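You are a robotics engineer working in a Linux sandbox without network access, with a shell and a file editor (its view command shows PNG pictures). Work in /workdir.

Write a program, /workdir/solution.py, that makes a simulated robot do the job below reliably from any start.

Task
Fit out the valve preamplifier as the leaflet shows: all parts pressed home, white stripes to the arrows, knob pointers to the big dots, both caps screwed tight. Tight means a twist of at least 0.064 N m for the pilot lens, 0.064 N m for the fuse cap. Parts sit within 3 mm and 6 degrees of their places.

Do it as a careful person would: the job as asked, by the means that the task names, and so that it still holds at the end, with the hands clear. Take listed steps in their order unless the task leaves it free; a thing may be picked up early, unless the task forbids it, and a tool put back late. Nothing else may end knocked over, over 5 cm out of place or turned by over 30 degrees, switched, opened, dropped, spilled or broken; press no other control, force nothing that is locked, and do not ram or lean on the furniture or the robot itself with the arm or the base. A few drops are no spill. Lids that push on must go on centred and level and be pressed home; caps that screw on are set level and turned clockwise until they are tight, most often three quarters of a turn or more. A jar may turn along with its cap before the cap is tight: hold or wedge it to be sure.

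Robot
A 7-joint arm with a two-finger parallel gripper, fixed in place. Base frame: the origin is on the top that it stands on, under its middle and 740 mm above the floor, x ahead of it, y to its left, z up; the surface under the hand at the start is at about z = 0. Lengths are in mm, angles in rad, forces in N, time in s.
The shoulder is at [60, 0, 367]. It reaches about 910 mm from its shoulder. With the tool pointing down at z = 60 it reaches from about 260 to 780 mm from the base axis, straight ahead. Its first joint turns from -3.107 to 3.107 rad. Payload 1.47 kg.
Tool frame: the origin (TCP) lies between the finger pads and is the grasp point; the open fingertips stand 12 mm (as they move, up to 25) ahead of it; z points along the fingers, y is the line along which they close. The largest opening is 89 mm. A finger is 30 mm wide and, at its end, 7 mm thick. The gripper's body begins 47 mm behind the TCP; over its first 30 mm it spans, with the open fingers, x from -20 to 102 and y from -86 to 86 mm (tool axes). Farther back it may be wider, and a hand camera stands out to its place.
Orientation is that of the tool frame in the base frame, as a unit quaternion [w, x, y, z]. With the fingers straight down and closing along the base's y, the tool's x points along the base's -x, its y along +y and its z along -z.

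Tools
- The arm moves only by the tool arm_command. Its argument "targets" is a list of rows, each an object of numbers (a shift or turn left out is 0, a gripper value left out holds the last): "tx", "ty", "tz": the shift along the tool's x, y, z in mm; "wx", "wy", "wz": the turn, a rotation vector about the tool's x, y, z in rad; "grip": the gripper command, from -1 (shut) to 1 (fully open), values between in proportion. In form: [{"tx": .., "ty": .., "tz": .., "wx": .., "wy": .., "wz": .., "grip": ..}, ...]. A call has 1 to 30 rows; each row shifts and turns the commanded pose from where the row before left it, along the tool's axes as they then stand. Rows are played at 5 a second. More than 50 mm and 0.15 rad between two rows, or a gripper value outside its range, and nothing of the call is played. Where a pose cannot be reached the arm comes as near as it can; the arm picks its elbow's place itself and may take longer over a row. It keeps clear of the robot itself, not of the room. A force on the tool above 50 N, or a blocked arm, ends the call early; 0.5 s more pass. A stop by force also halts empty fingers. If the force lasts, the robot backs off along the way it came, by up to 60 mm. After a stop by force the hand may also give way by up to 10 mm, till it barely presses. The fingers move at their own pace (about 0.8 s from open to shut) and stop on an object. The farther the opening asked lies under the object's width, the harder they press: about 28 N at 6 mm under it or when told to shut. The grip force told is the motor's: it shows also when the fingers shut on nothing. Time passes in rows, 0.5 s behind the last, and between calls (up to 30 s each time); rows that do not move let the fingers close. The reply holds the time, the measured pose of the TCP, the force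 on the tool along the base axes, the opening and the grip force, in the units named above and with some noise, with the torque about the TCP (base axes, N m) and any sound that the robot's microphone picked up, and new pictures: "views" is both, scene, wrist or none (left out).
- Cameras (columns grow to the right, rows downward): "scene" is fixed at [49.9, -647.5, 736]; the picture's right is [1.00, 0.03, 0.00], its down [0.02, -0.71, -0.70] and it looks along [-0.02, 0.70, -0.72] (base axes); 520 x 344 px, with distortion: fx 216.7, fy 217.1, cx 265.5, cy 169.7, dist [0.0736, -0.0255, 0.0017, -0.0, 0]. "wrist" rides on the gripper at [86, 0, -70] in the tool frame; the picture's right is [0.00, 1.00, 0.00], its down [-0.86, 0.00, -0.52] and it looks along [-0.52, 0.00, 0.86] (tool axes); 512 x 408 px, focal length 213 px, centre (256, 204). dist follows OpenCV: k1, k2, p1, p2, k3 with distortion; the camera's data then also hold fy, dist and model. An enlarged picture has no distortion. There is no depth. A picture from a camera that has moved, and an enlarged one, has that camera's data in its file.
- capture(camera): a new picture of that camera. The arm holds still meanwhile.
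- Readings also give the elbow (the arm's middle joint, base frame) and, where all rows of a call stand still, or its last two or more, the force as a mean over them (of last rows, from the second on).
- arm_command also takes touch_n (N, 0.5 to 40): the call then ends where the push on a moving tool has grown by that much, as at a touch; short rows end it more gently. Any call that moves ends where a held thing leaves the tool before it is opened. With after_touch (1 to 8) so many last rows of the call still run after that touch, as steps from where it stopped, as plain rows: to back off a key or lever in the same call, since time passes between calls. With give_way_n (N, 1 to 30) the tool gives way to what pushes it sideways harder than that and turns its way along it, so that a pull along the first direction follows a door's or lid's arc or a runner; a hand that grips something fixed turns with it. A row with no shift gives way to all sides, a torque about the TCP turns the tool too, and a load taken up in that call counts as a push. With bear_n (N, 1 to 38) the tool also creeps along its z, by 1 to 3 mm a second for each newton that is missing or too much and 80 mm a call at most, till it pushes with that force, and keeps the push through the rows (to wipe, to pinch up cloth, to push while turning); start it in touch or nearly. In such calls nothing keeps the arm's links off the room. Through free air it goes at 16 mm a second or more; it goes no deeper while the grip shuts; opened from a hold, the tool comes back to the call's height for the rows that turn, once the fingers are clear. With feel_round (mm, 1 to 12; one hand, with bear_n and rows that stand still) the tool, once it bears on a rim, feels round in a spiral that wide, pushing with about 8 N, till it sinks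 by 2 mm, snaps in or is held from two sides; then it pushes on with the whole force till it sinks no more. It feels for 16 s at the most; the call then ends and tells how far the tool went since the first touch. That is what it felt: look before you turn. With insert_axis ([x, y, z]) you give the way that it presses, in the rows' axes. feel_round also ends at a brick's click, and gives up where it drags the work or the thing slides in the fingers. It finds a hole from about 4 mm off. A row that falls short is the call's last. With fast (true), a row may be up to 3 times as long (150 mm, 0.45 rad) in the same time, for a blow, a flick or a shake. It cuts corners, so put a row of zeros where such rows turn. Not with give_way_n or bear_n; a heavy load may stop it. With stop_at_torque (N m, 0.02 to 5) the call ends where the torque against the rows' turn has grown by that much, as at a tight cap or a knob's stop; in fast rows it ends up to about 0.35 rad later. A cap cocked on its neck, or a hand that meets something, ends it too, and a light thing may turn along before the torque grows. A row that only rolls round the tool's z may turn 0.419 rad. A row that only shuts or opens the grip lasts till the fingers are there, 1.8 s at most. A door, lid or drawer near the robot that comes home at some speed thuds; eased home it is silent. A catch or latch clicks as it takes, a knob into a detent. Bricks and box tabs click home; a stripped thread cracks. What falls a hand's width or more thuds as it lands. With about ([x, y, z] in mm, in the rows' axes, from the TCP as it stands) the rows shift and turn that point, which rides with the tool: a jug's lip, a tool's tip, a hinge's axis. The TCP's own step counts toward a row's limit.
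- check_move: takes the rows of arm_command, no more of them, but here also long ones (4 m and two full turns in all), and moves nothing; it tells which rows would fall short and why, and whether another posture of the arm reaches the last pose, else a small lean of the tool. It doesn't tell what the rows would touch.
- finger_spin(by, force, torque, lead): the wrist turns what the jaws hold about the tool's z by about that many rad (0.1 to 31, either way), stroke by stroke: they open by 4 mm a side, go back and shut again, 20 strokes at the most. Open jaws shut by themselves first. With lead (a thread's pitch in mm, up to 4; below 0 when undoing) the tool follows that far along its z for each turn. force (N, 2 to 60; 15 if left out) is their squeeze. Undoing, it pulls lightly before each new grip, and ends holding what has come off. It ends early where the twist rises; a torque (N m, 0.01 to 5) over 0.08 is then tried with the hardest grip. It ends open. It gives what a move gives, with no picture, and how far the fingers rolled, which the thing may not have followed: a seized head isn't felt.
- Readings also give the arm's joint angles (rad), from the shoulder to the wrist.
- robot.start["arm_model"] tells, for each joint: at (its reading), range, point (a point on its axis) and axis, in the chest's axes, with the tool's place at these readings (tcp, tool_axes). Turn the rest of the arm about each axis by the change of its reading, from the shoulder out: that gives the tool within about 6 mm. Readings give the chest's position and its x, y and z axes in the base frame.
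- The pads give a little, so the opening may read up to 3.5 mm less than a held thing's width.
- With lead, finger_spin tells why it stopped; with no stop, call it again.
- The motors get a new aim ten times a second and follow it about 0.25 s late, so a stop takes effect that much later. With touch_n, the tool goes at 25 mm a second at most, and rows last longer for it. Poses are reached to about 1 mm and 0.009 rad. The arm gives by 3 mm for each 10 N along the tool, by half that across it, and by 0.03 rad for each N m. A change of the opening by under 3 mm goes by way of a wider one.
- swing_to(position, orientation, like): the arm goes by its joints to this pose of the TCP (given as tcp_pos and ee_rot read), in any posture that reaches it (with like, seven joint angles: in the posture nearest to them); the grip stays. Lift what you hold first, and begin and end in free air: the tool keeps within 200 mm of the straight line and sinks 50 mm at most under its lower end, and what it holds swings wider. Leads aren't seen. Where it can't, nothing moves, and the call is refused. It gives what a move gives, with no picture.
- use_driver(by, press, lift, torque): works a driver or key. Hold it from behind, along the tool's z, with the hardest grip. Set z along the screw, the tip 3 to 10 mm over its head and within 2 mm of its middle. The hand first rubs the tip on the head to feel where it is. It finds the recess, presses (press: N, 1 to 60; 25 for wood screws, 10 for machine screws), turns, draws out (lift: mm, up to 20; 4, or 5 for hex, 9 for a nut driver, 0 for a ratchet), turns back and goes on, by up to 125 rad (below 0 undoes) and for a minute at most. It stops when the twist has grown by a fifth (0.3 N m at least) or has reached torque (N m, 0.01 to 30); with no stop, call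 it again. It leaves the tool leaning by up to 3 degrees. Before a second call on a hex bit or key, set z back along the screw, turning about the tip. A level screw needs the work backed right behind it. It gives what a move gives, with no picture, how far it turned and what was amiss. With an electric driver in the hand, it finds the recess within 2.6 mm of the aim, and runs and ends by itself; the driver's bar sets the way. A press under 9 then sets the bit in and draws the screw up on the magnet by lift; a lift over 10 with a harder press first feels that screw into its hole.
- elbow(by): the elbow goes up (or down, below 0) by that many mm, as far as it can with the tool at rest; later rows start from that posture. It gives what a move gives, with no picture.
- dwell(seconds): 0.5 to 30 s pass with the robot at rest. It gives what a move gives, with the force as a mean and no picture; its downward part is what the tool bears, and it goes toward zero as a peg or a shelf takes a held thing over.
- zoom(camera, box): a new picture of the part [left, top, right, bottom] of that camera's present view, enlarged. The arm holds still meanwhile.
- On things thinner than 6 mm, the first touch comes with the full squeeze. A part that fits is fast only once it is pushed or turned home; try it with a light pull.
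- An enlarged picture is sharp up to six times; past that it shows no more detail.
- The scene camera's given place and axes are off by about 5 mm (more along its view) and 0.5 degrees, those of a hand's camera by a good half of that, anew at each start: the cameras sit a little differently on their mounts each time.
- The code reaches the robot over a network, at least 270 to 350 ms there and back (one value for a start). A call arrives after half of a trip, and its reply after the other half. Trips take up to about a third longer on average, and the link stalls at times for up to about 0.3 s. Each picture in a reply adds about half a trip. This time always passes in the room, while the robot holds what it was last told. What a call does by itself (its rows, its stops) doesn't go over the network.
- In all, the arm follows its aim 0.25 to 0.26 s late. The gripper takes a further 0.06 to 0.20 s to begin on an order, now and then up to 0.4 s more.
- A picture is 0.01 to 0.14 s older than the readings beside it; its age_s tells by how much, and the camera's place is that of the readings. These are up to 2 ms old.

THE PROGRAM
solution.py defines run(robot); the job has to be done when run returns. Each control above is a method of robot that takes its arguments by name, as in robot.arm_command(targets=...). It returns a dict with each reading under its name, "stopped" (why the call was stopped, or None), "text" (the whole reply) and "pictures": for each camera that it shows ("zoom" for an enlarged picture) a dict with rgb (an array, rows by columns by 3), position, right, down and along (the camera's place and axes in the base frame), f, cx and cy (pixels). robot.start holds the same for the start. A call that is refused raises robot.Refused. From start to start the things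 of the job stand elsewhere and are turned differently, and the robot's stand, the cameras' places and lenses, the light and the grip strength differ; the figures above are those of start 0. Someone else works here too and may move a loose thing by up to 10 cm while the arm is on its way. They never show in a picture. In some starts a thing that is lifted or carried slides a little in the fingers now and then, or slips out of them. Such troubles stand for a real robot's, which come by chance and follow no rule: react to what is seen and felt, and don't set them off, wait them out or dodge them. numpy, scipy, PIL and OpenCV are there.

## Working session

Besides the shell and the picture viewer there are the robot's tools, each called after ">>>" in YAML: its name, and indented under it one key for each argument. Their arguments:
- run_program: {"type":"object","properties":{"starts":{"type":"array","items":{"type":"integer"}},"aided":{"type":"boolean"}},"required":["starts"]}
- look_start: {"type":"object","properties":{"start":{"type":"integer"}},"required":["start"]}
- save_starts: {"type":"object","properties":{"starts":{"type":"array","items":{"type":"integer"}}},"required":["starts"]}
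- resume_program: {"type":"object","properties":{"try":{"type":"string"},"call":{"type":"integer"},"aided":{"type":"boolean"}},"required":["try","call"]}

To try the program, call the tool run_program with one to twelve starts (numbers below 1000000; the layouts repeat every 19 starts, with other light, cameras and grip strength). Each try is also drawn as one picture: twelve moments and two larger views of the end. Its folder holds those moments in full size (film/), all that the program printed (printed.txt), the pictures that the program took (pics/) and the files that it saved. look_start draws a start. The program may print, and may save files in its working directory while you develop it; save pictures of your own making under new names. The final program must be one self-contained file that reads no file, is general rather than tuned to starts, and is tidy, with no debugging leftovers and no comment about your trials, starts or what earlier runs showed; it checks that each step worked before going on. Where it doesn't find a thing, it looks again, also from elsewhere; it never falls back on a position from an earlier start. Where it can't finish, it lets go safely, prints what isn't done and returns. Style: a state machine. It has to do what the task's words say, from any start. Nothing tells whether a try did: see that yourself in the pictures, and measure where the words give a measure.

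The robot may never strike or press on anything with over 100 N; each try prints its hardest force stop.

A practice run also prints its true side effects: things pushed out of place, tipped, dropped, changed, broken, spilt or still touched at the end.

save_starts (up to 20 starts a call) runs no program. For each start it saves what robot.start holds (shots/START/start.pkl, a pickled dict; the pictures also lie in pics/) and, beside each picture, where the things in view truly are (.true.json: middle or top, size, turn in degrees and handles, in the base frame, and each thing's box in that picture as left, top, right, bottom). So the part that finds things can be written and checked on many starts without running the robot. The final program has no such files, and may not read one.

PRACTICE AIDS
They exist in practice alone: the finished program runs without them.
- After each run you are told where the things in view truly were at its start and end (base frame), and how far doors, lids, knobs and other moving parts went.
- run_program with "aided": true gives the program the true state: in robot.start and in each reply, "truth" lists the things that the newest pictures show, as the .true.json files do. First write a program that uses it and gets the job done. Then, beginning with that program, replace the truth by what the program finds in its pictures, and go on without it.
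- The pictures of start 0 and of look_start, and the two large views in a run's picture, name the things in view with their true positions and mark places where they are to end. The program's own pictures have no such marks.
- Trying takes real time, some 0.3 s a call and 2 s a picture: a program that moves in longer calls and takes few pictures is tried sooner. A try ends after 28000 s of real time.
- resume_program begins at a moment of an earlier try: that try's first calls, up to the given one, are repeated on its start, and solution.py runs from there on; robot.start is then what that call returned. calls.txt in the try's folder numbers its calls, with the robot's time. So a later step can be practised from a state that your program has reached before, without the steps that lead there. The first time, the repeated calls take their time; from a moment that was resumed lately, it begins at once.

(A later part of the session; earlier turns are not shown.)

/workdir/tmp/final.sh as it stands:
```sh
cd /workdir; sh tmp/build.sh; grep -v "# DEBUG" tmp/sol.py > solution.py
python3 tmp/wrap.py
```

```bash
cd /workdir; cat src/70_job.py
```

```text
# ----------------------------------------------------------------------- job

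class State(Enum):
    SURVEY = auto()
    CHOOSE = auto()
    SEARCH = auto()
    LOOK = auto()
    PLAN = auto()
    MAKE_ROOM = auto()
    SHIFT_CHASSIS = auto()
    PICK = auto()
    CARRY = auto()
    PUT = auto()
    TIGHTEN = auto()
    PRESS = auto()
    CHECK = auto()
    RECOVER = auto()
    REPLAN = auto()
    SET_DOWN = auto()
    FINISH = auto()
    END = auto()


MOST_LOOKS, MOST_SEARCHES, MOST_SETBACKS, MOST_MOVES, MOST_CHASSIS_SHIFTS, MOST_REFITS = 20, 3, 6, 6, 8, 2
HIGHEST_COST, COST_OF_FAILURE = 9.0, 1.5
GENTLE_FORCE, SEATING_FORCE, LIFTING_FORCE = 7.0, 11.0, 20.0
TIGHT_TORQUE, THREAD_PITCH, STROKE, LEAST_SCREWING, MOST_SCREWING = 0.1, 1.5, 2.0, 8.5, 24.0
GOOD_TWIST, MOST_TWIST, MOST_HEIGHT = 4 * DEG, 6 * DEG, 2.2


class Job:
    """The state machine. Each state has a method of its name, which gives the next state."""

    def __init__(self, robot):
        self.arm, self.place = Arm(robot), Workplace()
        self.pilot = Pilot(self.arm, self.place)
        self.eye = Eye(self.pilot)
        self.seat = self.part = self.plan = self.held = None
        self.early, self.stuck, self.failed, self.askew = [], [], [], []
        self.tries, self.screwed, self.setbacks, self.pressed = Counter(), Counter(), 0, False

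    def run(self):
        state = State.SURVEY
        while state is not State.END:
            try:
                state = getattr(self, "on_" + state.name.lower())()
            except (Trouble, self.arm.robot.Refused, ValueError, LookupError) as trouble:
                print(f"{state.name.lower()}: {trouble}")
                state = self.after_setback(state)

    def after_setback(self, state):
        self.setbacks += 1
        if state in (State.PICK, State.CARRY, State.PUT):
            self.failed.append(self.plan)
        if state is State.FINISH:
            return State.END
        return State.RECOVER if self.setbacks <= MOST_SETBACKS else State.FINISH

    def may_try(self, what, most):
        """Counts a try at something; tells whether it is one of the first so many."""
        self.tries[what] += 1
        return self.tries[what] <= most

    # Finding the next part and a way to move it

    def on_survey(self):
        if not self.eye.survey():
            return State.FINISH
        self.early = hemmed_in_later(self.place)
        print("early", [part.kind for part in self.early])  # DEBUG
        return State.CHOOSE

    def on_choose(self):
        """Takes up an open seat of the first step that is not done, and a part for it."""
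        place = self.place
        open_ = place.open_seats()
        if not open_:
            return State.FINISH
        step = next(step for step in STEPS if open_[0] in step)
        self.seat = min((seat for seat in step if seat in open_), key=lambda seat: self.tries[seat] // 4)
        self.setbacks, self.stuck = 0, []
        if place.lack_of_room(place.chassis.pose) > 2 and self.may_try((step[0], "shift"), 2):
            return State.SHIFT_CHASSIS
        loose = place.loose()
        self.part = next(iter([part for part in loose if part in self.early] + [part for part in loose if part.kind == self.seat.kind]), None)
        print("==", self.seat.name, "t", round(self.arm.reply["t"]))  # DEBUG
        return State.LOOK if self.part else State.SEARCH

    def on_search(self):
        """Looks over the whole bench again for the part that the seat needs."""
        kind = self.seat.kind
        if not self.may_try(kind, MOST_SEARCHES):
            return State.FINISH
        self.eye.seek_everywhere(kind, SWEEPS[self.tries[kind] % 2])
        return State.CHOOSE

    def on_look(self):
        if not self.may_try(self.seat, MOST_LOOKS):
            return State.FINISH
        guess, self.part = self.part, self.eye.study(self.part)
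        self.place.forget(guess)
        if self.part:
            self.place.note(self.part)
        if self.part and self.part.kind == guess.kind:
            return State.PLAN
        if guess.sure or (guess.merit > 0.14 and not guess.fallen):
            self.eye.seek(guess.kind, guess.middle, 130)
        return State.CHOOSE

    def on_plan(self):
        """Finds a way to bring the part to its seat, or else to a place from which it can be taken better."""
        planner, part = Planner(self.place, self.part), self.part
        wanted = part.kind == self.seat.kind and part.marked
        choices = [(lambda: seat_targets(self.place, self.seat) * wanted, 0), (planner.standing_targets, 1.3), (planner.lying_targets, 4.2)]
        for again in (False, True):
            self.pilot.straighten(anyway=again)
            self.plan, bound = None, HIGHEST_COST
            for targets, least in choices[:1 if part.moves >= MOST_MOVES else 2 if part.stands else 3]:
                if bound > least + 0.7 * part.moves:
                    better = sorted((plan for plan in planner.plans(targets()) if self.rating(plan) < bound), key=self.rating)
                    self.plan = next(filter(self.is_possible, better), self.plan)
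                    bound = self.rating(self.plan) if self.plan else bound
            if self.plan:
                g = part.pose.inverse() @ self.plan.take  # DEBUG
                print(" plan %.1f" % self.plan.cost, "seat" if self.plan.target.seat else self.plan.target.pose.p.round(), "slant %.0f" % (angle_between(g.R[:, 2], -Z) / DEG), "gap", self.plan.gap, "w", self.plan.width)  # DEBUG
                return State.PICK
        print(" no plan; take cost %.1f" % planner.take_cost)  # DEBUG
        LOG.append(("noplan", world_of(self.place), part))  # DEBUG
        return State.MAKE_ROOM

    def rating(self, plan):
        """A plan's cost, and more for each one like it that has failed."""
        return plan.cost + COST_OF_FAILURE * sum(alike(plan.take, other.take) or alike(plan.put, other.put) for other in self.failed)

    def hovers(self, plan):
        """The poses above where the part is taken and where it is put, at which the hand's swings end."""
        relief, hand = self.pilot.relief(), hand_points(round(plan.opening))
        load = (plan.put.inverse() @ plan.goal).out(self.part.shape.skin())
        return (self.pilot.hover(plan.take.shifted(40 * way_out(plan.take.R)), hand, relief),
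                self.pilot.hover(plan.put.shifted(Z * (plan.target.depth + 25)), np.r_[hand, load], relief))

    def is_possible(self, plan):
        first, second = self.hovers(plan)
        second, last = (self.pilot.flipping_pose(second),) * 2 if needs_flip(second.p, second.R) else (second, plan.put)
        relief, hand = self.pilot.relief(), hand_points(round(plan.opening))
        legs = [self.pilot.route(*ends, hand, relief) for ends in ((self.arm.pose, first), (first, second))]
        return all(legs) and self.arm.can_follow(plan.opening, legs[0] + [plan.take], legs[1] + [last])

    # Making room

    def on_make_room(self):
        """Frees a part that cannot be taken: by moving a neighbour first, or else by pushing the part."""
        place, part = self.place, self.part
        self.stuck.append(part)
        enough = min(Planner(place, part).take_cost, HIGHEST_COST - 2) - 1
        for other in sorted((other for other in place.loose() if other not in self.stuck), key=lambda other: norm(other.middle - part.middle))[:4]:
            if Planner(place, part, place.solids([part, other])).take_cost < enough:
                print(" neighbour", other.kind)  # DEBUG
                self.part = other
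                return State.LOOK
        for part in [part for part in self.stuck if part in place.loose()]:
            outcome = self.shove(part_pushes(place, part), 12)
            if outcome:
                place.forget(part)
                self.part = replace(part, pose=outcome, fallen=True)
                place.note(self.part)
                return State.LOOK
        return State.CHOOSE

    def on_shift_chassis(self):
        """Pushes the chassis a little, as a seat is too near the robot."""
        place, chassis = self.place, self.place.chassis
        outcome = self.shove(chassis_pushes(place), 40)
        if outcome is None:
            return State.CHOOSE
        chassis.pose = outcome
        if not self.eye.find_again(chassis):
            raise Trouble("the chassis is not to be seen")
        print(" lack %.1f" % place.lack_of_room(chassis.pose), place.chassis_home.gap(chassis.pose))  # DEBUG
        if place.lack_of_room(chassis.pose) > 2 and self.may_try("shift", MOST_CHASSIS_SHIFTS):
            return State.SHIFT_CHASSIS
        return State.CHOOSE

    def shove(self, pushes, force):
        """Does the first of these pushes that the arm can do; gives its outcome, or None if there is none."""
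        arm, pilot, hand = self.arm, self.pilot, hand_points(SHUT)
        pilot.straighten(anyway=True)
        for push in pushes[:12]:
            back, relief = -push.start.R[:, 2], pilot.relief()
            route = pilot.route(arm.pose, pilot.hover(push.start.shifted(40 * back), hand, relief), hand, relief)
            if route and arm.can_follow(SHUT, route + [push.start], [push.start.shifted(push.shift)]):
                print(" push %.1f" % push.cost, push.start.p.round(), push.shift.round(), back.round(2))  # DEBUG
                pilot.travel(route[-1], SHUT)
                if not arm.close_in(push.start, back, (40,), 20.0) or not arm.close_in(push.start, back, (15, 0), touch_n=6):
                    raise Trouble(f"the fingers met something on their way to a push: {arm.hindrance}")
                end = push.start.shifted(push.shift)
                for _ in range(4):
                    if arm.pose.gap(end)[0] < 3 or not arm.follow([end], 4.0, touch_n=force):
                        break
                    print(" pushed", (arm.pose.p - push.start.p).round(1), arm.force, arm.hindrance)  # DEBUG
                print(" pushed", (arm.pose.p - push.start.p).round(1), arm.force, arm.hindrance)  # DEBUG
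                arm.ease_off()
                arm.close_in(arm.pose.shifted(-5 * unit(push.shift)), back, (0, 40), 10.0)
                pilot.rise()
                return push.outcome
        print(" no push among", len(pushes))  # DEBUG
        return None

    # Moving a part

    def on_pick(self):
        arm, plan = self.arm, self.plan
        self.pilot.travel(self.hovers(plan)[0], plan.opening)
        part = self.eye.still_there(self.part)
        if part is None and self.may_try(("doubt", *np.round(self.part.middle / 25)), 1):
            return State.LOOK
        part = part or self.part
        take, way = part.pose @ self.part.pose.inverse() @ plan.take, way_out(plan.take.R)
        if arm.close_in(take, way, (40,), 20.0):
            arm.close_in(take, way, (20, 4, 1, 0), touch_n=6)
        if norm(arm.pose.p - take.p) > 3:
            raise Trouble(f"the fingers did not get to the {part.kind}: {arm.hindrance}")
        if part.sink:
            arm.follow([take.shifted(-Z * 2)], 1.0, touch_n=2)
        arm.ease_off()
        print(" take miss", (arm.pose.p - take.p).round(1), end="")  # DEBUG
        arm.grip(0)
        print(" width", arm.width, "force", arm.force, arm.reply["grip_force"])  # DEBUG
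        if not self.holds():
            arm.grip(plan.opening)
            raise Trouble(f"the fingers did not close on the {part.kind}")
        self.place.forget(self.part)
        self.hold(replace(part, pose=between_pads(arm.pose.inverse() @ part.pose)))
        self.eye.hand_picture(self.held)  # DEBUG
        if plan.target.screwed and norm(part.pose.p - plan.goal.p) < 7:
            return State.TIGHTEN
        if not arm.shift(way * 30, 10.0, touch_n=LIFTING_FORCE):
            raise Trouble(f"the {part.kind} did not come up: {arm.hindrance}")
        return State.CARRY

    def hold(self, part):
        """Notes what is in the hand, in the tool's frame."""
        self.held, self.place.in_hand = part, part and part.kind
        self.pilot.load = part.pose.out(part.shape.skin()) if part else np.zeros((0, 3))

    def holds(self):
        return -4.5 < self.arm.width - self.plan.width < 5

    def let_go(self):
        """Opens the fingers a little and draws them off the part."""
        arm = self.arm
        arm.ease_off()
        arm.grip(self.plan.width + 2 * RELEASE_GAP)
        self.hold(None)
        arm.shift(way_out(arm.pose.R) * 30, 10.0)
        self.pilot.rise()

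    @property
    def carried(self):
        """The part in the hand, in the base frame."""
        return replace(self.held, pose=self.arm.pose @ self.held.pose)

    @property
    def put_pose(self):
        return self.plan.goal @ self.held.pose.inverse()

    def height_left(self):
        return self.arm.pose.p[2] - self.put_pose.p[2]

    def on_carry(self):
        """Brings the part just above its target, and measures there where that is and how the part sits in the hand."""
        arm, plan, target, fixture = self.arm, self.plan, self.plan.target, self.plan.target.fixture
        if target.screwed and not needs_flip(plan.put.p, plan.put.R):
            self.pilot.straighten(True, bearing(plan.put.p))
        self.pilot.go_above(self.put_pose.shifted(Z * (target.depth + 25)))
        if fixture and not self.eye.stayed(fixture, self.carried.solid):
            before, aimed_at = fixture.pose, plan.goal
            if not self.eye.find_again(fixture):
                raise Trouble(f"the place for the {self.held.kind} is not to be seen")
            plan.goal = fixture.pose @ before.inverse() @ aimed_at
            if norm(plan.goal.p - aimed_at.p) > 10:
                raise Trouble(f"the place for the {self.held.kind} has moved")
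            self.pilot.go_above(self.put_pose.shifted(Z * (target.depth + 25)))
        if not arm.close_in(self.put_pose, Z, (target.depth + 20,), touch_n=5) or not self.holds():
            raise Trouble(f"the {self.held.kind} did not arrive above its place")
        before = self.put_pose
        self.hold(self.eye.in_hand(self.held))
        shift, twist = before.gap(self.put_pose)
        if shift > 6 or twist > 7 * DEG:
            raise Trouble(f"the {self.held.kind} has shifted in the fingers")
        return State.PUT

    def on_put(self):
        arm, target, put = self.arm, self.plan.target, self.put_pose
        snaps, arm.news = target.snaps, ""

        def arrived():
            return "heard: snap" in arm.news if snaps else self.height_left() < 2.5

        free = arm.close_in(put, Z, (target.depth + 9, target.depth + 4), touch_n=5)
        print(" trim", end="")  # DEBUG
        free = free and arm.trim(put.shifted(Z * (target.depth + 3)), touch_n=5)
        if free and arm.close_in(put, Z, np.arange(17, target.depth - 6, 20)[::-1], 4.0, touch_n=5):
            arm.follow([put.shifted(-Z * (6 if snaps else 0 if target.short else 3))], 1.5, touch_n=SEATING_FORCE if snaps else 3)
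        print(" put", (arm.pose.p - put.p).round(1), arm.force, "snap" in arm.news, end="")  # DEBUG
        if target.depth and not arrived() and self.holds():
            if self.height_left() < 4:
                arm.follow([put.shifted(-Z * 9)], 1.5, touch_n=SEATING_FORCE)
            else:
                arm.feel_for_hole(SEATING_FORCE if snaps else GENTLE_FORCE)
            print(" felt", (arm.pose.p - put.p).round(1), arm.force, "snap" in arm.news, str(arm.reply["stopped"])[:90], end="")  # DEBUG
        print()  # DEBUG
        if not self.holds() or not (arrived() or self.height_left() < 5):
            self.held.marked &= not self.held.shape.has_pins
            raise Trouble(f"the {self.held.kind} did not go in")
        if target.screwed:
            return State.TIGHTEN
        if not target.seat:
            self.place.note(replace(self.held, pose=self.plan.rest, moves=self.held.moves + 1))
            self.let_go()
            return State.CHOOSE
        home = snaps and arrived()
        self.leave_in_seat()
        return State.CHECK if home else State.PRESS

    def leave_in_seat(self):
        self.place.fitted.append(self.seat)
        self.failed, self.pressed = [], False
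        self.let_go()

    def on_tighten(self):
        """Screws a cap down, a stroke at a time. One that binds early or never gets tight is taken off again."""
        arm, seat = self.arm, self.seat
        arm.ease_off()
        start = Pose(np.r_[self.put_pose.p[:2], arm.pose.p[2]], arm.pose.R)
        for _ in range(int(MOST_SCREWING / STROKE)):
            went_on = arm.call("finger_spin", by=STROKE, lead=THREAD_PITCH, torque=TIGHT_TORQUE, force=20)
            self.screwed[seat] += abs(float(re.search(r"fingers rolled: (\S+)", arm.reply["text"])[1]))
            print(" spin", (arm.pose.p - self.put_pose.p).round(1), "%.2f" % self.screwed[seat], arm.reply["stopped"], arm.reply["joint angles"])  # DEBUG
            if "rose" in arm.reply["text"]:
                break
            if not went_on or norm((start.p - arm.pose.p)[:2]) > 4 or arm.pose.p[2] < start.p[2] - 10:
                self.leave_in_seat()
                self.eye.find_again(self.place.chassis)
                self.reopen_seat(self.place.fitted_part(seat))
                return State.CHOOSE
            arm.roll_back(start.R)
            if norm((start.p - arm.pose.p)[:2]) > 1.5:
                arm.follow([arm.pose.blend(Pose([*start.p[:2], arm.pose.p[2]], start.R), 0.7)], 4.0, touch_n=8)
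        least = LEAST_SCREWING if self.may_try((seat, "screw"), 1) else LEAST_SCREWING / 2
        if "rose to the torque" in arm.reply["text"] and self.screwed[seat] > least:
            self.leave_in_seat()
            return State.CHECK
        arm.call("finger_spin", by=-min(self.screwed.pop(seat) + 4, 30), lead=-THREAD_PITCH, force=30)
        arm.grip(0)
        raise Trouble(f"the {self.held.kind} did not screw down as it should")

    # Making sure

    def on_press(self):
        """Presses a part home from above with the fingers shut, and feels how high it stands."""
        arm, part = self.arm, self.place.fitted_part(self.seat)
        press, self.pressed = press_pose(self.place, part), True
        if press is None:
            return State.CHECK
        self.pilot.go_above(press.shifted(Z * 30), SHUT)
        if arm.close_in(press, Z, (20, 14), touch_n=5):
            arm.follow([press.shifted(-Z * 8)], 1.5, touch_n=SEATING_FORCE + 4 if self.seat.snaps else 5)
        height = arm.pose.p[2] - press.p[2]
        print(" pressed", (arm.pose.p - press.p).round(1), arm.force)  # DEBUG
        arm.follow([press.shifted(Z * 50)], 20.0)
        arm.grip(50)
        if abs(height) < MOST_HEIGHT + 1:
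            return State.CHECK
        return self.reopen_seat(replace(part, pose=part.pose.shifted(Z * max(height, 0))))

    def on_check(self):
        """Looks whether the part sits home and, if it has a mark, faces the right way."""
        due, seen = self.place.fitted_part(self.seat), self.eye.inspect(self.seat)
        if not self.pressed and not self.seat.screwed and (seen is None or seen.pose.p[2] > due.pose.p[2] + MOST_HEIGHT):
            return State.PRESS
        twist = due.pose.gap(seen.pose)[1] if seen and seen.marked else 0.0
        if twist > GOOD_TWIST and self.may_try((self.seat, "refit"), MOST_REFITS):
            return self.reopen_seat(due)
        if twist > MOST_TWIST:
            self.askew.append(self.seat)
        return State.CHOOSE

    def reopen_seat(self, part):
        """Counts what is in the seat as a loose part again."""
        print(f"the {self.seat.name} does not sit right")
        self.place.fitted.remove(self.seat)
        self.part = replace(part, sure=True, merit=1.0, fallen=True)
        self.place.note(self.part)
        return State.LOOK

    # When something has gone wrong

    def on_recover(self):
        """Backs off, and goes on from how things then stand."""
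        arm, place = self.arm, self.place
        lost, lost_at = place.in_hand if self.held and not self.holds() else None, arm.pose.p
        print(" recover", arm.pose.p.round(), arm.force, arm.width, arm.reply["stopped"], arm.reply["joint angles"], self.held and off_truth(self.carried))  # DEBUG
        if lost:
            self.hold(None)
        if not arm.shift((Z if self.held else way_out(arm.pose.R)) * 40, 10.0, touch_n=LIFTING_FORCE) and self.held:
            place.note(replace(self.carried, fallen=True))
            self.let_go()
        if not place.chassis:
            return State.SURVEY
        self.pilot.rise()
        self.pilot.straighten(anyway=True)
        if lost:
            self.eye.seek(lost, lost_at, 200)
        return State.REPLAN if self.held else State.CHOOSE

    def on_replan(self):
        """Finds a new way for the part in the hand: to its seat once more, after that to some free place."""
        planner, tool, width = Planner(self.place, self.carried), self.arm.pose, self.plan.width
        again = self.plan.target.seat is not None and self.held.marked and self.setbacks < 3
        choices = [lambda: seat_targets(self.place, self.seat) * again, planner.standing_targets, planner.lying_targets]
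        plans = next(filter(None, (planner.plans_as_held(tool, width, targets()) for targets in choices)), None)
        if not plans or self.setbacks >= MOST_SETBACKS - 1:
            return State.SET_DOWN
        ratings = [plan.cost + COST_OF_FAILURE * sum(alike(plan.put, other.put) for other in self.failed) for plan in plans]
        self.plan = plans[np.argmin(ratings)]
        print(" replan %.1f" % self.plan.cost, "seat" if self.plan.target.seat else self.plan.goal.p.round())  # DEBUG
        return State.CARRY

    def on_set_down(self):
        """Lowers the part in the hand, just as it is held, onto a free spot, to take it anew from there."""
        for spot in Planner(self.place, self.carried).free_spots(1):
            self.pilot.go_above(Pose(spot, wrist_axes(bearing(spot), np.pi, 0 * Z)))
        self.abandon()
        return State.CHOOSE

    def abandon(self):
        """Lowers the part in the hand till it touches something, and leaves it there."""
        for _ in range(2):
            self.arm.shift(-Z * self.arm.pose.p[2], 5.0, touch_n=4)
        self.place.note(replace(self.carried, fallen=True))
        self.let_go()

    def on_finish(self):
        """Lets go, takes the hand clear, and says what is not done."""
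        undone = [seat.name for seat in self.askew + self.place.open_seats()]
        print("Not done: " + ", ".join(undone) if undone else "All parts are fitted.")
        if self.held:
            self.abandon()
        self.arm.shift(Z * max(260 - self.arm.pose.p[2], 0))
        return State.END


def between_pads(pose):
    """A pose in the tool's frame as the closing pads leave it: centred between them, its axis along them."""
    return Pose(pose.p * vec(1, 0, 1), axes_from(pose.R[:, 2] * vec(1, 0, 1), pose.R[:, 0]))


def run(robot):
    Job(robot).run()
```

```bash
cd /workdir; sh tmp/final.sh; cat src/45_workplace.py; cat src/50_grips.py
```

```text
# ----------------------------------------------------------------- workplace

@dataclass(eq=False)
class Seat:
    """A place for a part. Its foot first meets something at the height rim, and ends at the height home.

    The fingers let go of it one of so many mm short of that; if they cannot follow it home, they press it from above.
    """
    name: str
    kind: str
    place: tuple
    rim: float
    home: float
    facing: float = None
    screwed: bool = False
    shorts: tuple = (0.0,)

    @property
    def snaps(self):
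        return not self.screwed and not self.shorts[0]

    def part(self, chassis):
        """Its part as it is to sit, on a chassis with this pose."""
        return Part(self.kind, chassis @ upright((*self.place, self.home), self.facing or 0.0))

    def lack_of_room(self, chassis):
        """By how many mm it is too near the robot: for its part, for the fingers round that, or for a hand that turns a cap."""
        foot, shape = chassis.out((*self.place, self.home)), SHAPES[self.kind]
        need = 60 if self.screwed else shape.radius + (27 if self.home + shape.height < 110 else 5)
        return max(need - BASE_PLATE.distance(foot), (NEAREST_FLIPPED - stretch(foot)) * self.screwed, 0.0)


TO_ARROW, TO_BIG_DOT = -np.pi / 2, np.pi / 2


def socket(name, kind, index):
    return Seat(name, kind, SOCKETS[index], SOCKET_TOP, 56.0, TO_ARROW)


STEPS = [
    [socket("left power valve", "power valve", 0), socket("right power valve", "power valve", 1), socket("rectifier", "rectifier", 2)],
    [socket(f"{side} pre valve", "pre valve", 4 + k) for k, side in enumerate(("left", "middle", "right"))],
    [Seat(f"{side} shield", "shield", SOCKETS[4 + k], 133.0, 54.3) for k, side in enumerate(("left", "middle", "right"))],
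    [socket("input transformer", "input transformer", 3), socket("output transformer", "output transformer", 7)],
    [Seat(f"{name} knob", f"{colour} knob", place, 70.0, 56.2, TO_BIG_DOT)
     for name, colour, place in zip(("gain", "bass", "treble", "level"), ("black", "red", "red", "black"), SHAFTS)],
    [Seat("bulb", "bulb", LAMP, 69.0, 54.5, shorts=(0.0, 10.0)), Seat("fuse", "fuse", FUSE_HOLDER, 75.0, 54.0, shorts=(8.0,))],
    [Seat("pilot lens", "lens", LAMP, 82.0, 62.3, screwed=True), Seat("fuse cap", "fuse cap", FUSE_HOLDER, 86.0, 69.9, screwed=True)],
]
SEATS = [seat for step in STEPS for seat in step]
RACK_DEPTH = RACK_TOP - 13.5


class Workplace:
    """What is known of the bench and of the things on it."""

    def __init__(self):
        self.chassis = self.rack = self.stand = self.leaflet = self.chart = self.bare = self.bench = None
        self.guesses, self.fitted, self.in_hand, self.chassis_home = [], [], None, None

    def open_seats(self):
        return [seat for seat in SEATS if seat not in self.fitted]

    def fitted_part(self, seat):
        return seat.part(self.chassis.pose)

    def fitted_solids(self, chassis):
        return [seat.part(chassis).solid for seat in self.fitted]

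    def lack_of_room(self, chassis):
        return max(seat.lack_of_room(chassis) for seat in self.open_seats())

    def missing(self, kind):
        return sum(seat.kind == kind and seat not in self.fitted for seat in SEATS) - (kind == self.in_hand)

    def loose(self):
        """The likeliest guesses that agree with one another and with the number of parts."""
        chosen = []
        for part in sorted(self.guesses, key=lambda part: (part.sure, part.merit), reverse=True):
            if sum(other.kind == part.kind for other in chosen) < self.missing(part.kind) and \
                    not any(map(part.clashes, chosen)):
                chosen.append(part)
        return chosen

    def loose_solids(self, without=()):
        return [part.solid for part in self.loose() if part not in without]

    def forget(self, part):
        """Drops a guess and its rivals."""
        self.guesses = [other for other in self.guesses if not other.clashes(part)]

    def note(self, part):
        """Puts a part that was seen from close by, or put down, in the place of its rivals."""
        self.forget(part)
        self.guesses.append(part)

    def unfitted(self, guesses):
        return [guess for guess in guesses if not any(guess.clashes(self.fitted_part(seat)) for seat in self.fitted)]

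    def furniture(self):
        fixtures = [solid for fixture in (self.chassis, self.rack, self.stand) if fixture for solid in fixture.solids]
        return ROBOT_SOLIDS + fixtures + (leaflet_solids(self.leaflet) if self.leaflet else [])

    def on_bench(self, points, margin):
        return self.chart.at(ndimage.distance_transform_edt(self.bench) * self.chart.cell, points) > margin

    def solids(self, without=()):
        if not self.chassis:
            return ROBOT_SOLIDS
        return self.furniture() + self.fitted_solids(self.chassis.pose) + self.loose_solids(without)

    def screens(self, part):
        """What may stand between the camera and a part."""
        return [solid for solid in self.solids([part]) if solid.distance(part.middle) > 0.0]

    def take_stock(self, pictures):
        """Finds the furniture round the chassis, and the bare bench."""
        chart, screens = Chart(self.chassis.pose.p, 720, 4.0), self.chassis.solids[:2]
        self.chart, self.bare = chart, chart.mean(pictures, lambda picture: 1 - strangeness(picture.tints()), 0)
        self.bench = ndimage.binary_closing(ndimage.binary_opening(self.bare > 0.6, iterations=2), np.ones((3, 3)), 30)
        from_chassis = screens[0].distance(chart.points)
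        self.rack = find_block(RACK_MARKS, pictures, chart, from_chassis > 50, screens)
        from_rack = self.rack.solids[0].distance(chart.points) if self.rack else np.inf
        self.stand = find_block(STAND_MARKS, pictures, chart, (from_chassis > 10) & (from_rack > 10), screens)
        self.leaflet = find_leaflet(pictures, chart, self.bare, (from_chassis > 40) & (from_rack > 20))

    def block_for(self, kind):
        return self.rack if SHAPES[kind].has_pins else self.stand if kind == "fuse" else None

    def holes(self, kind):
        """Where the foot of such a part is when it stands in one of the blocks."""
        block = self.block_for(kind)
        places = [(*place, RACK_DEPTH) for place in RACK_HOLES] if block is self.rack else STAND_HOLES
        return block.pose.out(places) if block else np.zeros((0, 3))

    def search(self, pictures, kinds, middle, radius, fallen=False, count=5):
        """Guesses for these kinds of part within a circle. One that has fallen may rest anywhere, any way up."""
        chart, screens = Chart(middle, radius + 60, 3.0), [solid for solid in self.furniture() if solid.bound > 50]
        pictures = [picture.reduced(middle, 1.3) if radius < 100 else picture for picture in pictures]
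        clues = {picture: Clues(picture, screens) for picture in pictures}
        filled = lru_cache(None)(lambda z: chart.mean(pictures, lambda picture: clues[picture].foreign(), z))
        ground = Relief(self.furniture(), middle, radius + 60, 3.0, (0,))
        places = chart.points[norm((chart.points - middle)[..., :2]) < radius]
        places = places[(ground.height(places) < (115 if fallen else 21)) & (stretch(places) < 900)]
        places = places[(self.chart.at(self.bench, places) > 0.5) | (ground.height(places) > 0)]
        found, lots = [], np.array_split(places, len(places) // 6000 + 1)
        for kind in kinds:
            holes = self.holes(kind)
            holes = holes[norm((holes - middle)[:, :2]) < radius]
            found += best_guesses(kind, SHAPES[kind], [(holes, np.tile(Z, (len(holes), 1)))], clues.values(), count)
            stands, on_its_head, lies = kind != "fuse", fallen and not SHAPES[kind].sink, fallen or SHAPES[kind].has_pins
            for axes in [[Z]] * stands + [[-Z]] * on_its_head + [level(SIDES)] * lies:
                shape = shape_of(kind, axes[0])
                rests = (resting(shape, lot, np.array(axes), ground, lambda points, z: chart.at(filled(z), points)) for lot in lots)
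                found += best_guesses(kind, shape, rests, clues.values(), count)
        return self.unfitted(found)


def resting(shape, places, ways, ground, filled):
    """Feet and axes of a part that rests at these places, its axis these ways, where the pictures show something."""
    axes, middles = np.repeat(ways, len(places), 0), np.tile(places, (len(ways), 1))
    floors = np.max([ground.height(middles + end * shape.height * axes) for end in (-0.25, 0, 0.25)], 0)
    rise = shape.radius if abs(ways[0, 2]) < 0.5 else shape.height / 2
    feet, raised = middles + np.outer(floors + rise, Z) - axes * shape.height / 2, floors > RACK_TOP
    for start, end, paint in shape.paints:
        if paint not in MIRRORS:
            along = (start[1] + end[1]) / 2
            height = rise + ways[0, 2] * (along - shape.height / 2)
            kept = raised | (filled(feet + axes * along, 10 * round(height / 10)) > 0.4)
            feet, axes, raised = feet[kept], axes[kept], raised[kept]
    return feet, axes


# ------------------------------------------------------------ choosing a grip

MARGINS, MARGIN_COSTS = (2, 4, 8, 14), (1.0, 0.35, 0.1, 0.0)
TAKE_GAPS, RELEASE_GAP, GRAZE = (7.0, 3.5, 2.5), 3.5, 1.3


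@dataclass
class Grips:
    """Ways to hold a part at one width: the tool's places p and axes R in the part's frame, and how poor each hold is."""
    width: float
    p: np.ndarray
    R: np.ndarray
    cost: np.ndarray

    def some(self, which):
        return Grips(self.width, self.p[which], self.R[which], self.cost[which])

    def around(self, pose, sides):
        """The tool's places and axes for each grip from each of these sides of a part."""
        axes = pose.R @ turn(np.outer(sides, Z))
        return pose.p + np.einsum("sij,gj->gsi", axes, self.p), axes @ self.R[:, None]


def contact_length(waist, tool):
    """Over how many mm the pads lie on this waist; their rims count less."""
    radius, low, high = waist
    x, _, z = tool.into(np.outer(np.arange(low + 0.5, high), Z)).T
    depth = fingertip(2 * radius) - z
    return np.sum(np.clip(np.min([16 - np.abs(x), depth, 39 - depth], 0) / min(radius, 5), 0, 1))


def fingertip_places(shape, waist, axes):
    """Where the middle of the fingertips may be: near the waist or, as a small part lies low, with one corner just off the ground."""
    radius, low, high = waist
    heights = np.linspace(low, high, min(int((high - low) / 2), 6) + 1)
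    places = [Z * height + axes[:, 2] * depth for height, depth in product(heights, (-10, -6, -3, 0, 3, 6, 10, 15))]
    ahead = np.sign(axes[0].round(2))
    corner = X * ahead[2] * (radius - 1.8 + shape.sink) - axes[:, 0] * 16 * ahead[0] * ahead[2]
    return places + [corner + Z * height for height in np.arange(low - 8, high + 9, 2) if ahead[2] and shape.height < 40]


@lru_cache(None)
def grips_of(shape, waist):
    radius, skin, found = waist[0], shape.skin(), {}
    for slant in np.arange(-165, 181, 15) * DEG:
        axes = turn(Y * slant) @ STRAIGHT_DOWN
        for place in fingertip_places(shape, waist, axes):
            tool = Pose(place - axes[:, 2] * fingertip(2 * radius), axes)
            contact, points = contact_length(waist, tool), tool.into(skin)
            wide = points[np.abs(points[:, 1]) > radius + 0.5]
            if contact > min(0.5 * radius, 3) and min(solid.distance(points).min() for solid in HAND_BODY) > 4 and \
                    all(np.all(solid.distance(wide) > 2) for solid in finger_solids(2 * radius)):
                found[(slant, *np.round(tool.p / 2))] = tool.p, tool.R, contact, abs(slant)
    p, R, contacts, slants = map(np.array, zip(*found.values()))
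    loose = np.maximum(1 - contacts / min(26, contacts[slants == slants.min()].max()), 0)
    return Grips(2 * radius, p, R, 3 * loose ** 2 + 0.5 * slants + 0.3 * shape.waists.index(waist))


def way_out(R):
    """The steepest way along which the open pads slide off what is between them."""
    return unit(square_to(R[..., 1], Z))


def crampedness(room):
    return np.where(room > 0, np.interp(room, MARGINS, MARGIN_COSTS), np.inf)


def sides_of(pose):
    """Angles round a part, of which one points straight up if it lies."""
    return SIDES + heading_of(pose.R[2])


def cheapest(costs, count):
    """The flat indices of the lowest finite costs."""
    return np.argsort(costs, None)[:min(np.isfinite(costs).sum(), count)]


@dataclass
class Target:
    """Where a part is to be put: its pose when it is let go, and how much higher its foot first meets something."""
    pose: Pose
    depth: float = 0.0
    cost: float = 0.0
    fixture: Fixture = None
    seat: Seat = None
    short: float = 0.0

    @property
    def snaps(self):
        return self.seat is not None and self.seat.snaps and not self.short

    @property
    def keyed(self):
        return self.seat is not None and self.seat.facing is not None

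    @property
    def screwed(self):
        return self.seat is not None and self.seat.screwed


@dataclass
class Plan:
    """The tool's poses for taking and putting a part, the part's pose in the end, its width, and the gap with which the fingers come."""
    take: Pose
    put: Pose
    goal: Pose
    width: float
    gap: float
    target: Target
    cost: float

    @property
    def opening(self):
        return self.width + 2 * self.gap

    @property
    def rest(self):
        """The part's pose after it is let go: from a small tilt it falls upright."""
        return upright(self.goal.p * vec(1, 1, 0)) if 0.7 < self.goal.R[2, 2] < 0.97 else self.goal


def best_first(plans):
    return list(islice(unlike(sorted(plans, key=lambda plan: plan.cost), lambda plan: [plan.take, plan.put]), 8))


class Planner:
    """Chooses how to hold a part, and where to put it down if it cannot go to its seat in one move."""

    def __init__(self, place, part, solids=None):
        self.place, self.part, self.solids = place, part, solids or place.solids([part])

    def relief(self, pose):
        return Relief(self.solids, pose.p, 380, 1.0, MARGINS, 1.5)

    def costs(self, grips, pose, sides, gap, strain_of=strain):
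        """How awkward and how cramped each grip is from each side; infinite where it cannot be taken."""
        (p, R), relief = grips.around(pose, sides), self.relief(pose)
        costs, hand = strain_of(p, R), hand_points(round(grips.width), round(grips.width + 2 * gap))
        for points, out, weight in ((hand[::9], 0, 0.01), (hand, 0, 0.7), (hand, 30, 0.3)):
            left = np.isfinite(costs)
            costs[left] += weight * crampedness(relief.clearance(points, p[left] + out * way_out(R[left]), R[left]))
        return costs

    def put_costs(self, grips, target, sides):
        costs = self.costs(grips, target.pose, sides, RELEASE_GAP, strain_with_flip) + target.cost
        if target.screwed:
            costs += 0.5 * np.abs(wrist_parts(*grips.around(target.pose, sides))[0] - 4)
            relief, hand, spun = self.relief(target.pose), hand_points(round(grips.width + 9)), wrist_axes(0.0, SIDES, 0 * Z)
            for k, (p, R) in enumerate(zip(grips.p, grips.R)):
                lowest = np.tile(target.pose.out(p - 4 * Z), (len(spun), 1))
                costs[k] += crampedness(R[2, 2] < -0.997 and relief.clearance(hand, lowest, spun).min())
        return costs

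    def onward(self, grips, takes, gaps, sides, targets):
        """The best plans that begin with these grips, given what it costs to take each from each side."""
        found = []
        for target in targets:
            put_sides = sides if target.keyed else sides_of(target.pose)
            puts = self.put_costs(grips, target, put_sides)
            ends = np.indices(takes.shape)[1] if target.keyed else np.repeat(puts.argmin(1)[:, None], len(sides), 1)
            costs = takes + np.take_along_axis(puts, ends, 1)
            for k, side in zip(*np.unravel_index(cheapest(costs, 60), costs.shape)):
                take, put = (pose @ upright(0 * Z, angle) @ Pose(grips.p[k], grips.R[k])
                             for pose, angle in ((self.part.pose, sides[side]), (target.pose, put_sides[ends[k, side]])))
                found.append(Plan(take, put, put @ take.inverse() @ self.part.pose, grips.width, gaps[k, side], target, costs[k, side]))
        return found

    @cached_property
    def takes(self):
        """For each waist, the grips that can be taken best, with their costs and gaps from each side. At need the fingers graze the bench."""
        found, pose = [], self.part.pose.shifted(Z * self.part.sink)
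        for waist in self.part.shape.waists:
            grips = grips_of(self.part.shape, waist)
            costs = [self.costs(grips, pose, sides_of(pose), gap) + 0.4 * k for k, gap in enumerate(TAKE_GAPS[:2])]
            if np.min(costs) > 3 and not self.part.sink:
                costs.append(self.costs(grips, pose.shifted(Z * GRAZE), sides_of(pose), TAKE_GAPS[2]) + 1.0)
            gaps, costs = np.take(TAKE_GAPS, np.argmin(costs, 0)), np.min(costs, 0) + grips.cost[:, None]
            best = cheapest(costs.min(1), 150)
            found += [(grips.some(best), costs[best], gaps[best])] * (len(best) > 0)
        return found

    @property
    def take_cost(self):
        return min([costs.min() for _, costs, _ in self.takes], default=np.inf)

    def plans(self, targets):
        """Plans for moving the part to one of these targets, the best first."""
        return best_first(plan for takes in self.takes for plan in self.onward(*takes, sides_of(self.part.pose), targets))

    def plans_as_held(self, tool, width, targets):
        """The same for a part that the tool, at this pose, already holds."""
        grip, nothing = self.part.pose.inverse() @ tool, np.zeros((1, 1))
        grips = Grips(width, grip.p[None], grip.R[None], nothing[0])
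        return best_first(self.onward(grips, nothing, nothing, nothing[0], targets))

    def free_spots(self, count):
        """Places on the bare bench with much room round them, in easy reach and not far from the part."""
        points = self.place.chart.points[::3, ::3].reshape(-1, 3)
        in_reach = (np.abs(stretch(points) - 480) < 170) & (np.abs(bearing(points)) < 2)
        points = points[self.place.on_bench(points, 90) & in_reach]
        room = np.min([solid.distance(points + Z * 10) for solid in self.solids], 0)
        worth = np.minimum(room, 130) - 0.15 * np.abs(stretch(points) - 500) - 0.04 * norm(points - self.part.middle)
        spots = []
        for k in np.argsort(-worth):
            if len(spots) < count and room[k] > 45 and all(norm(points[k] - spot) > 90 for spot in spots):
                spots.append(points[k])
        return spots

    def bench_targets(self, tilt, cost, drop=0.0):
        """Ways to let go of the part over the bench: its axis so far from the upright, its lowest point so high."""
        found, skin = [], self.part.shape.skin()
        for spot in self.free_spots(2):
            for side in bearing(spot) + vec(-120, -75, 75, 120)[:4 if tilt % np.pi else 1] * DEG:
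                axes = axes_from(np.cos(tilt) * Z + np.sin(tilt) * level(side), Z)
                points = skin @ axes.T
                found.append(Target(Pose(spot - np.r_[points.mean(0)[:2], points[:, 2].min() - drop], axes), cost=cost))
        return found

    def standing_targets(self):
        """Free holes of the blocks and free spots on the bench. A squat part rights itself from a small tilt."""
        part = self.part
        holes = [hole for hole in self.place.holes(part.kind) if all(solid.distance(hole + Z * 38) > 22 for solid in self.solids)]
        holes.sort(key=lambda hole: abs(stretch(hole) - 520))
        targets = [Target(upright(hole), 13.5, 1.2, self.place.block_for(part.kind)) for hole in holes[:4] if part.shape.mark or not part.stands]
        if not part.stands and part.shape.height < 3 * part.shape.radius:
            targets += self.bench_targets(0.6 * np.arctan(2 * part.shape.radius / part.shape.height), 1.8, 2.0)
        return targets + (self.bench_targets(0.0, 2.0 if holes else 1.2) if part.kind != "fuse" else [])

    def lying_targets(self):
        """Ways to lay the part on the bench, each with the cost of going on from there; one on its head may also stay so for now."""
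        seat = next(seat for seat in self.place.open_seats() if seat.kind == self.part.kind)
        seats = seat_targets(self.place, seat) * (seat.facing is None)
        targets = self.bench_targets(np.pi / 2, 0.5, self.part.shape.sink)
        for target in targets:
            then = Planner(self.place, replace(self.part, pose=target.pose), self.solids)
            target.cost += min([plan.cost for plan in then.plans(then.standing_targets() + seats)] + [5.0])
        if self.part.axis[2] < -0.8:
            targets += self.bench_targets(115 * DEG, 4.0, 2.0) + self.bench_targets(np.pi, 5.5)
        return targets


def seat_targets(place, seat):
    home = place.fitted_part(seat).pose
    return [Target(home.shifted(Z * short), seat.rim - seat.home - short, 1.5 * k, place.chassis, seat, short) for k, short in enumerate(seat.shorts)]


def hemmed_in_later(place):
    """The loose parts that are much harder to take once the chassis has filled up to their step."""
    found = []
    for part in place.loose():
        last = max(k for k, step in enumerate(STEPS) if any(seat.kind == part.kind for seat in step))
        fitted = [place.fitted_part(seat).solid for step in STEPS[:last + 1] for seat in step]
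        later = Planner(place, part, place.furniture() + fitted).take_cost
        if later > 3 and later > Planner(place, part, place.furniture()).take_cost + 1.5:
            found.append(part)
    return found
```

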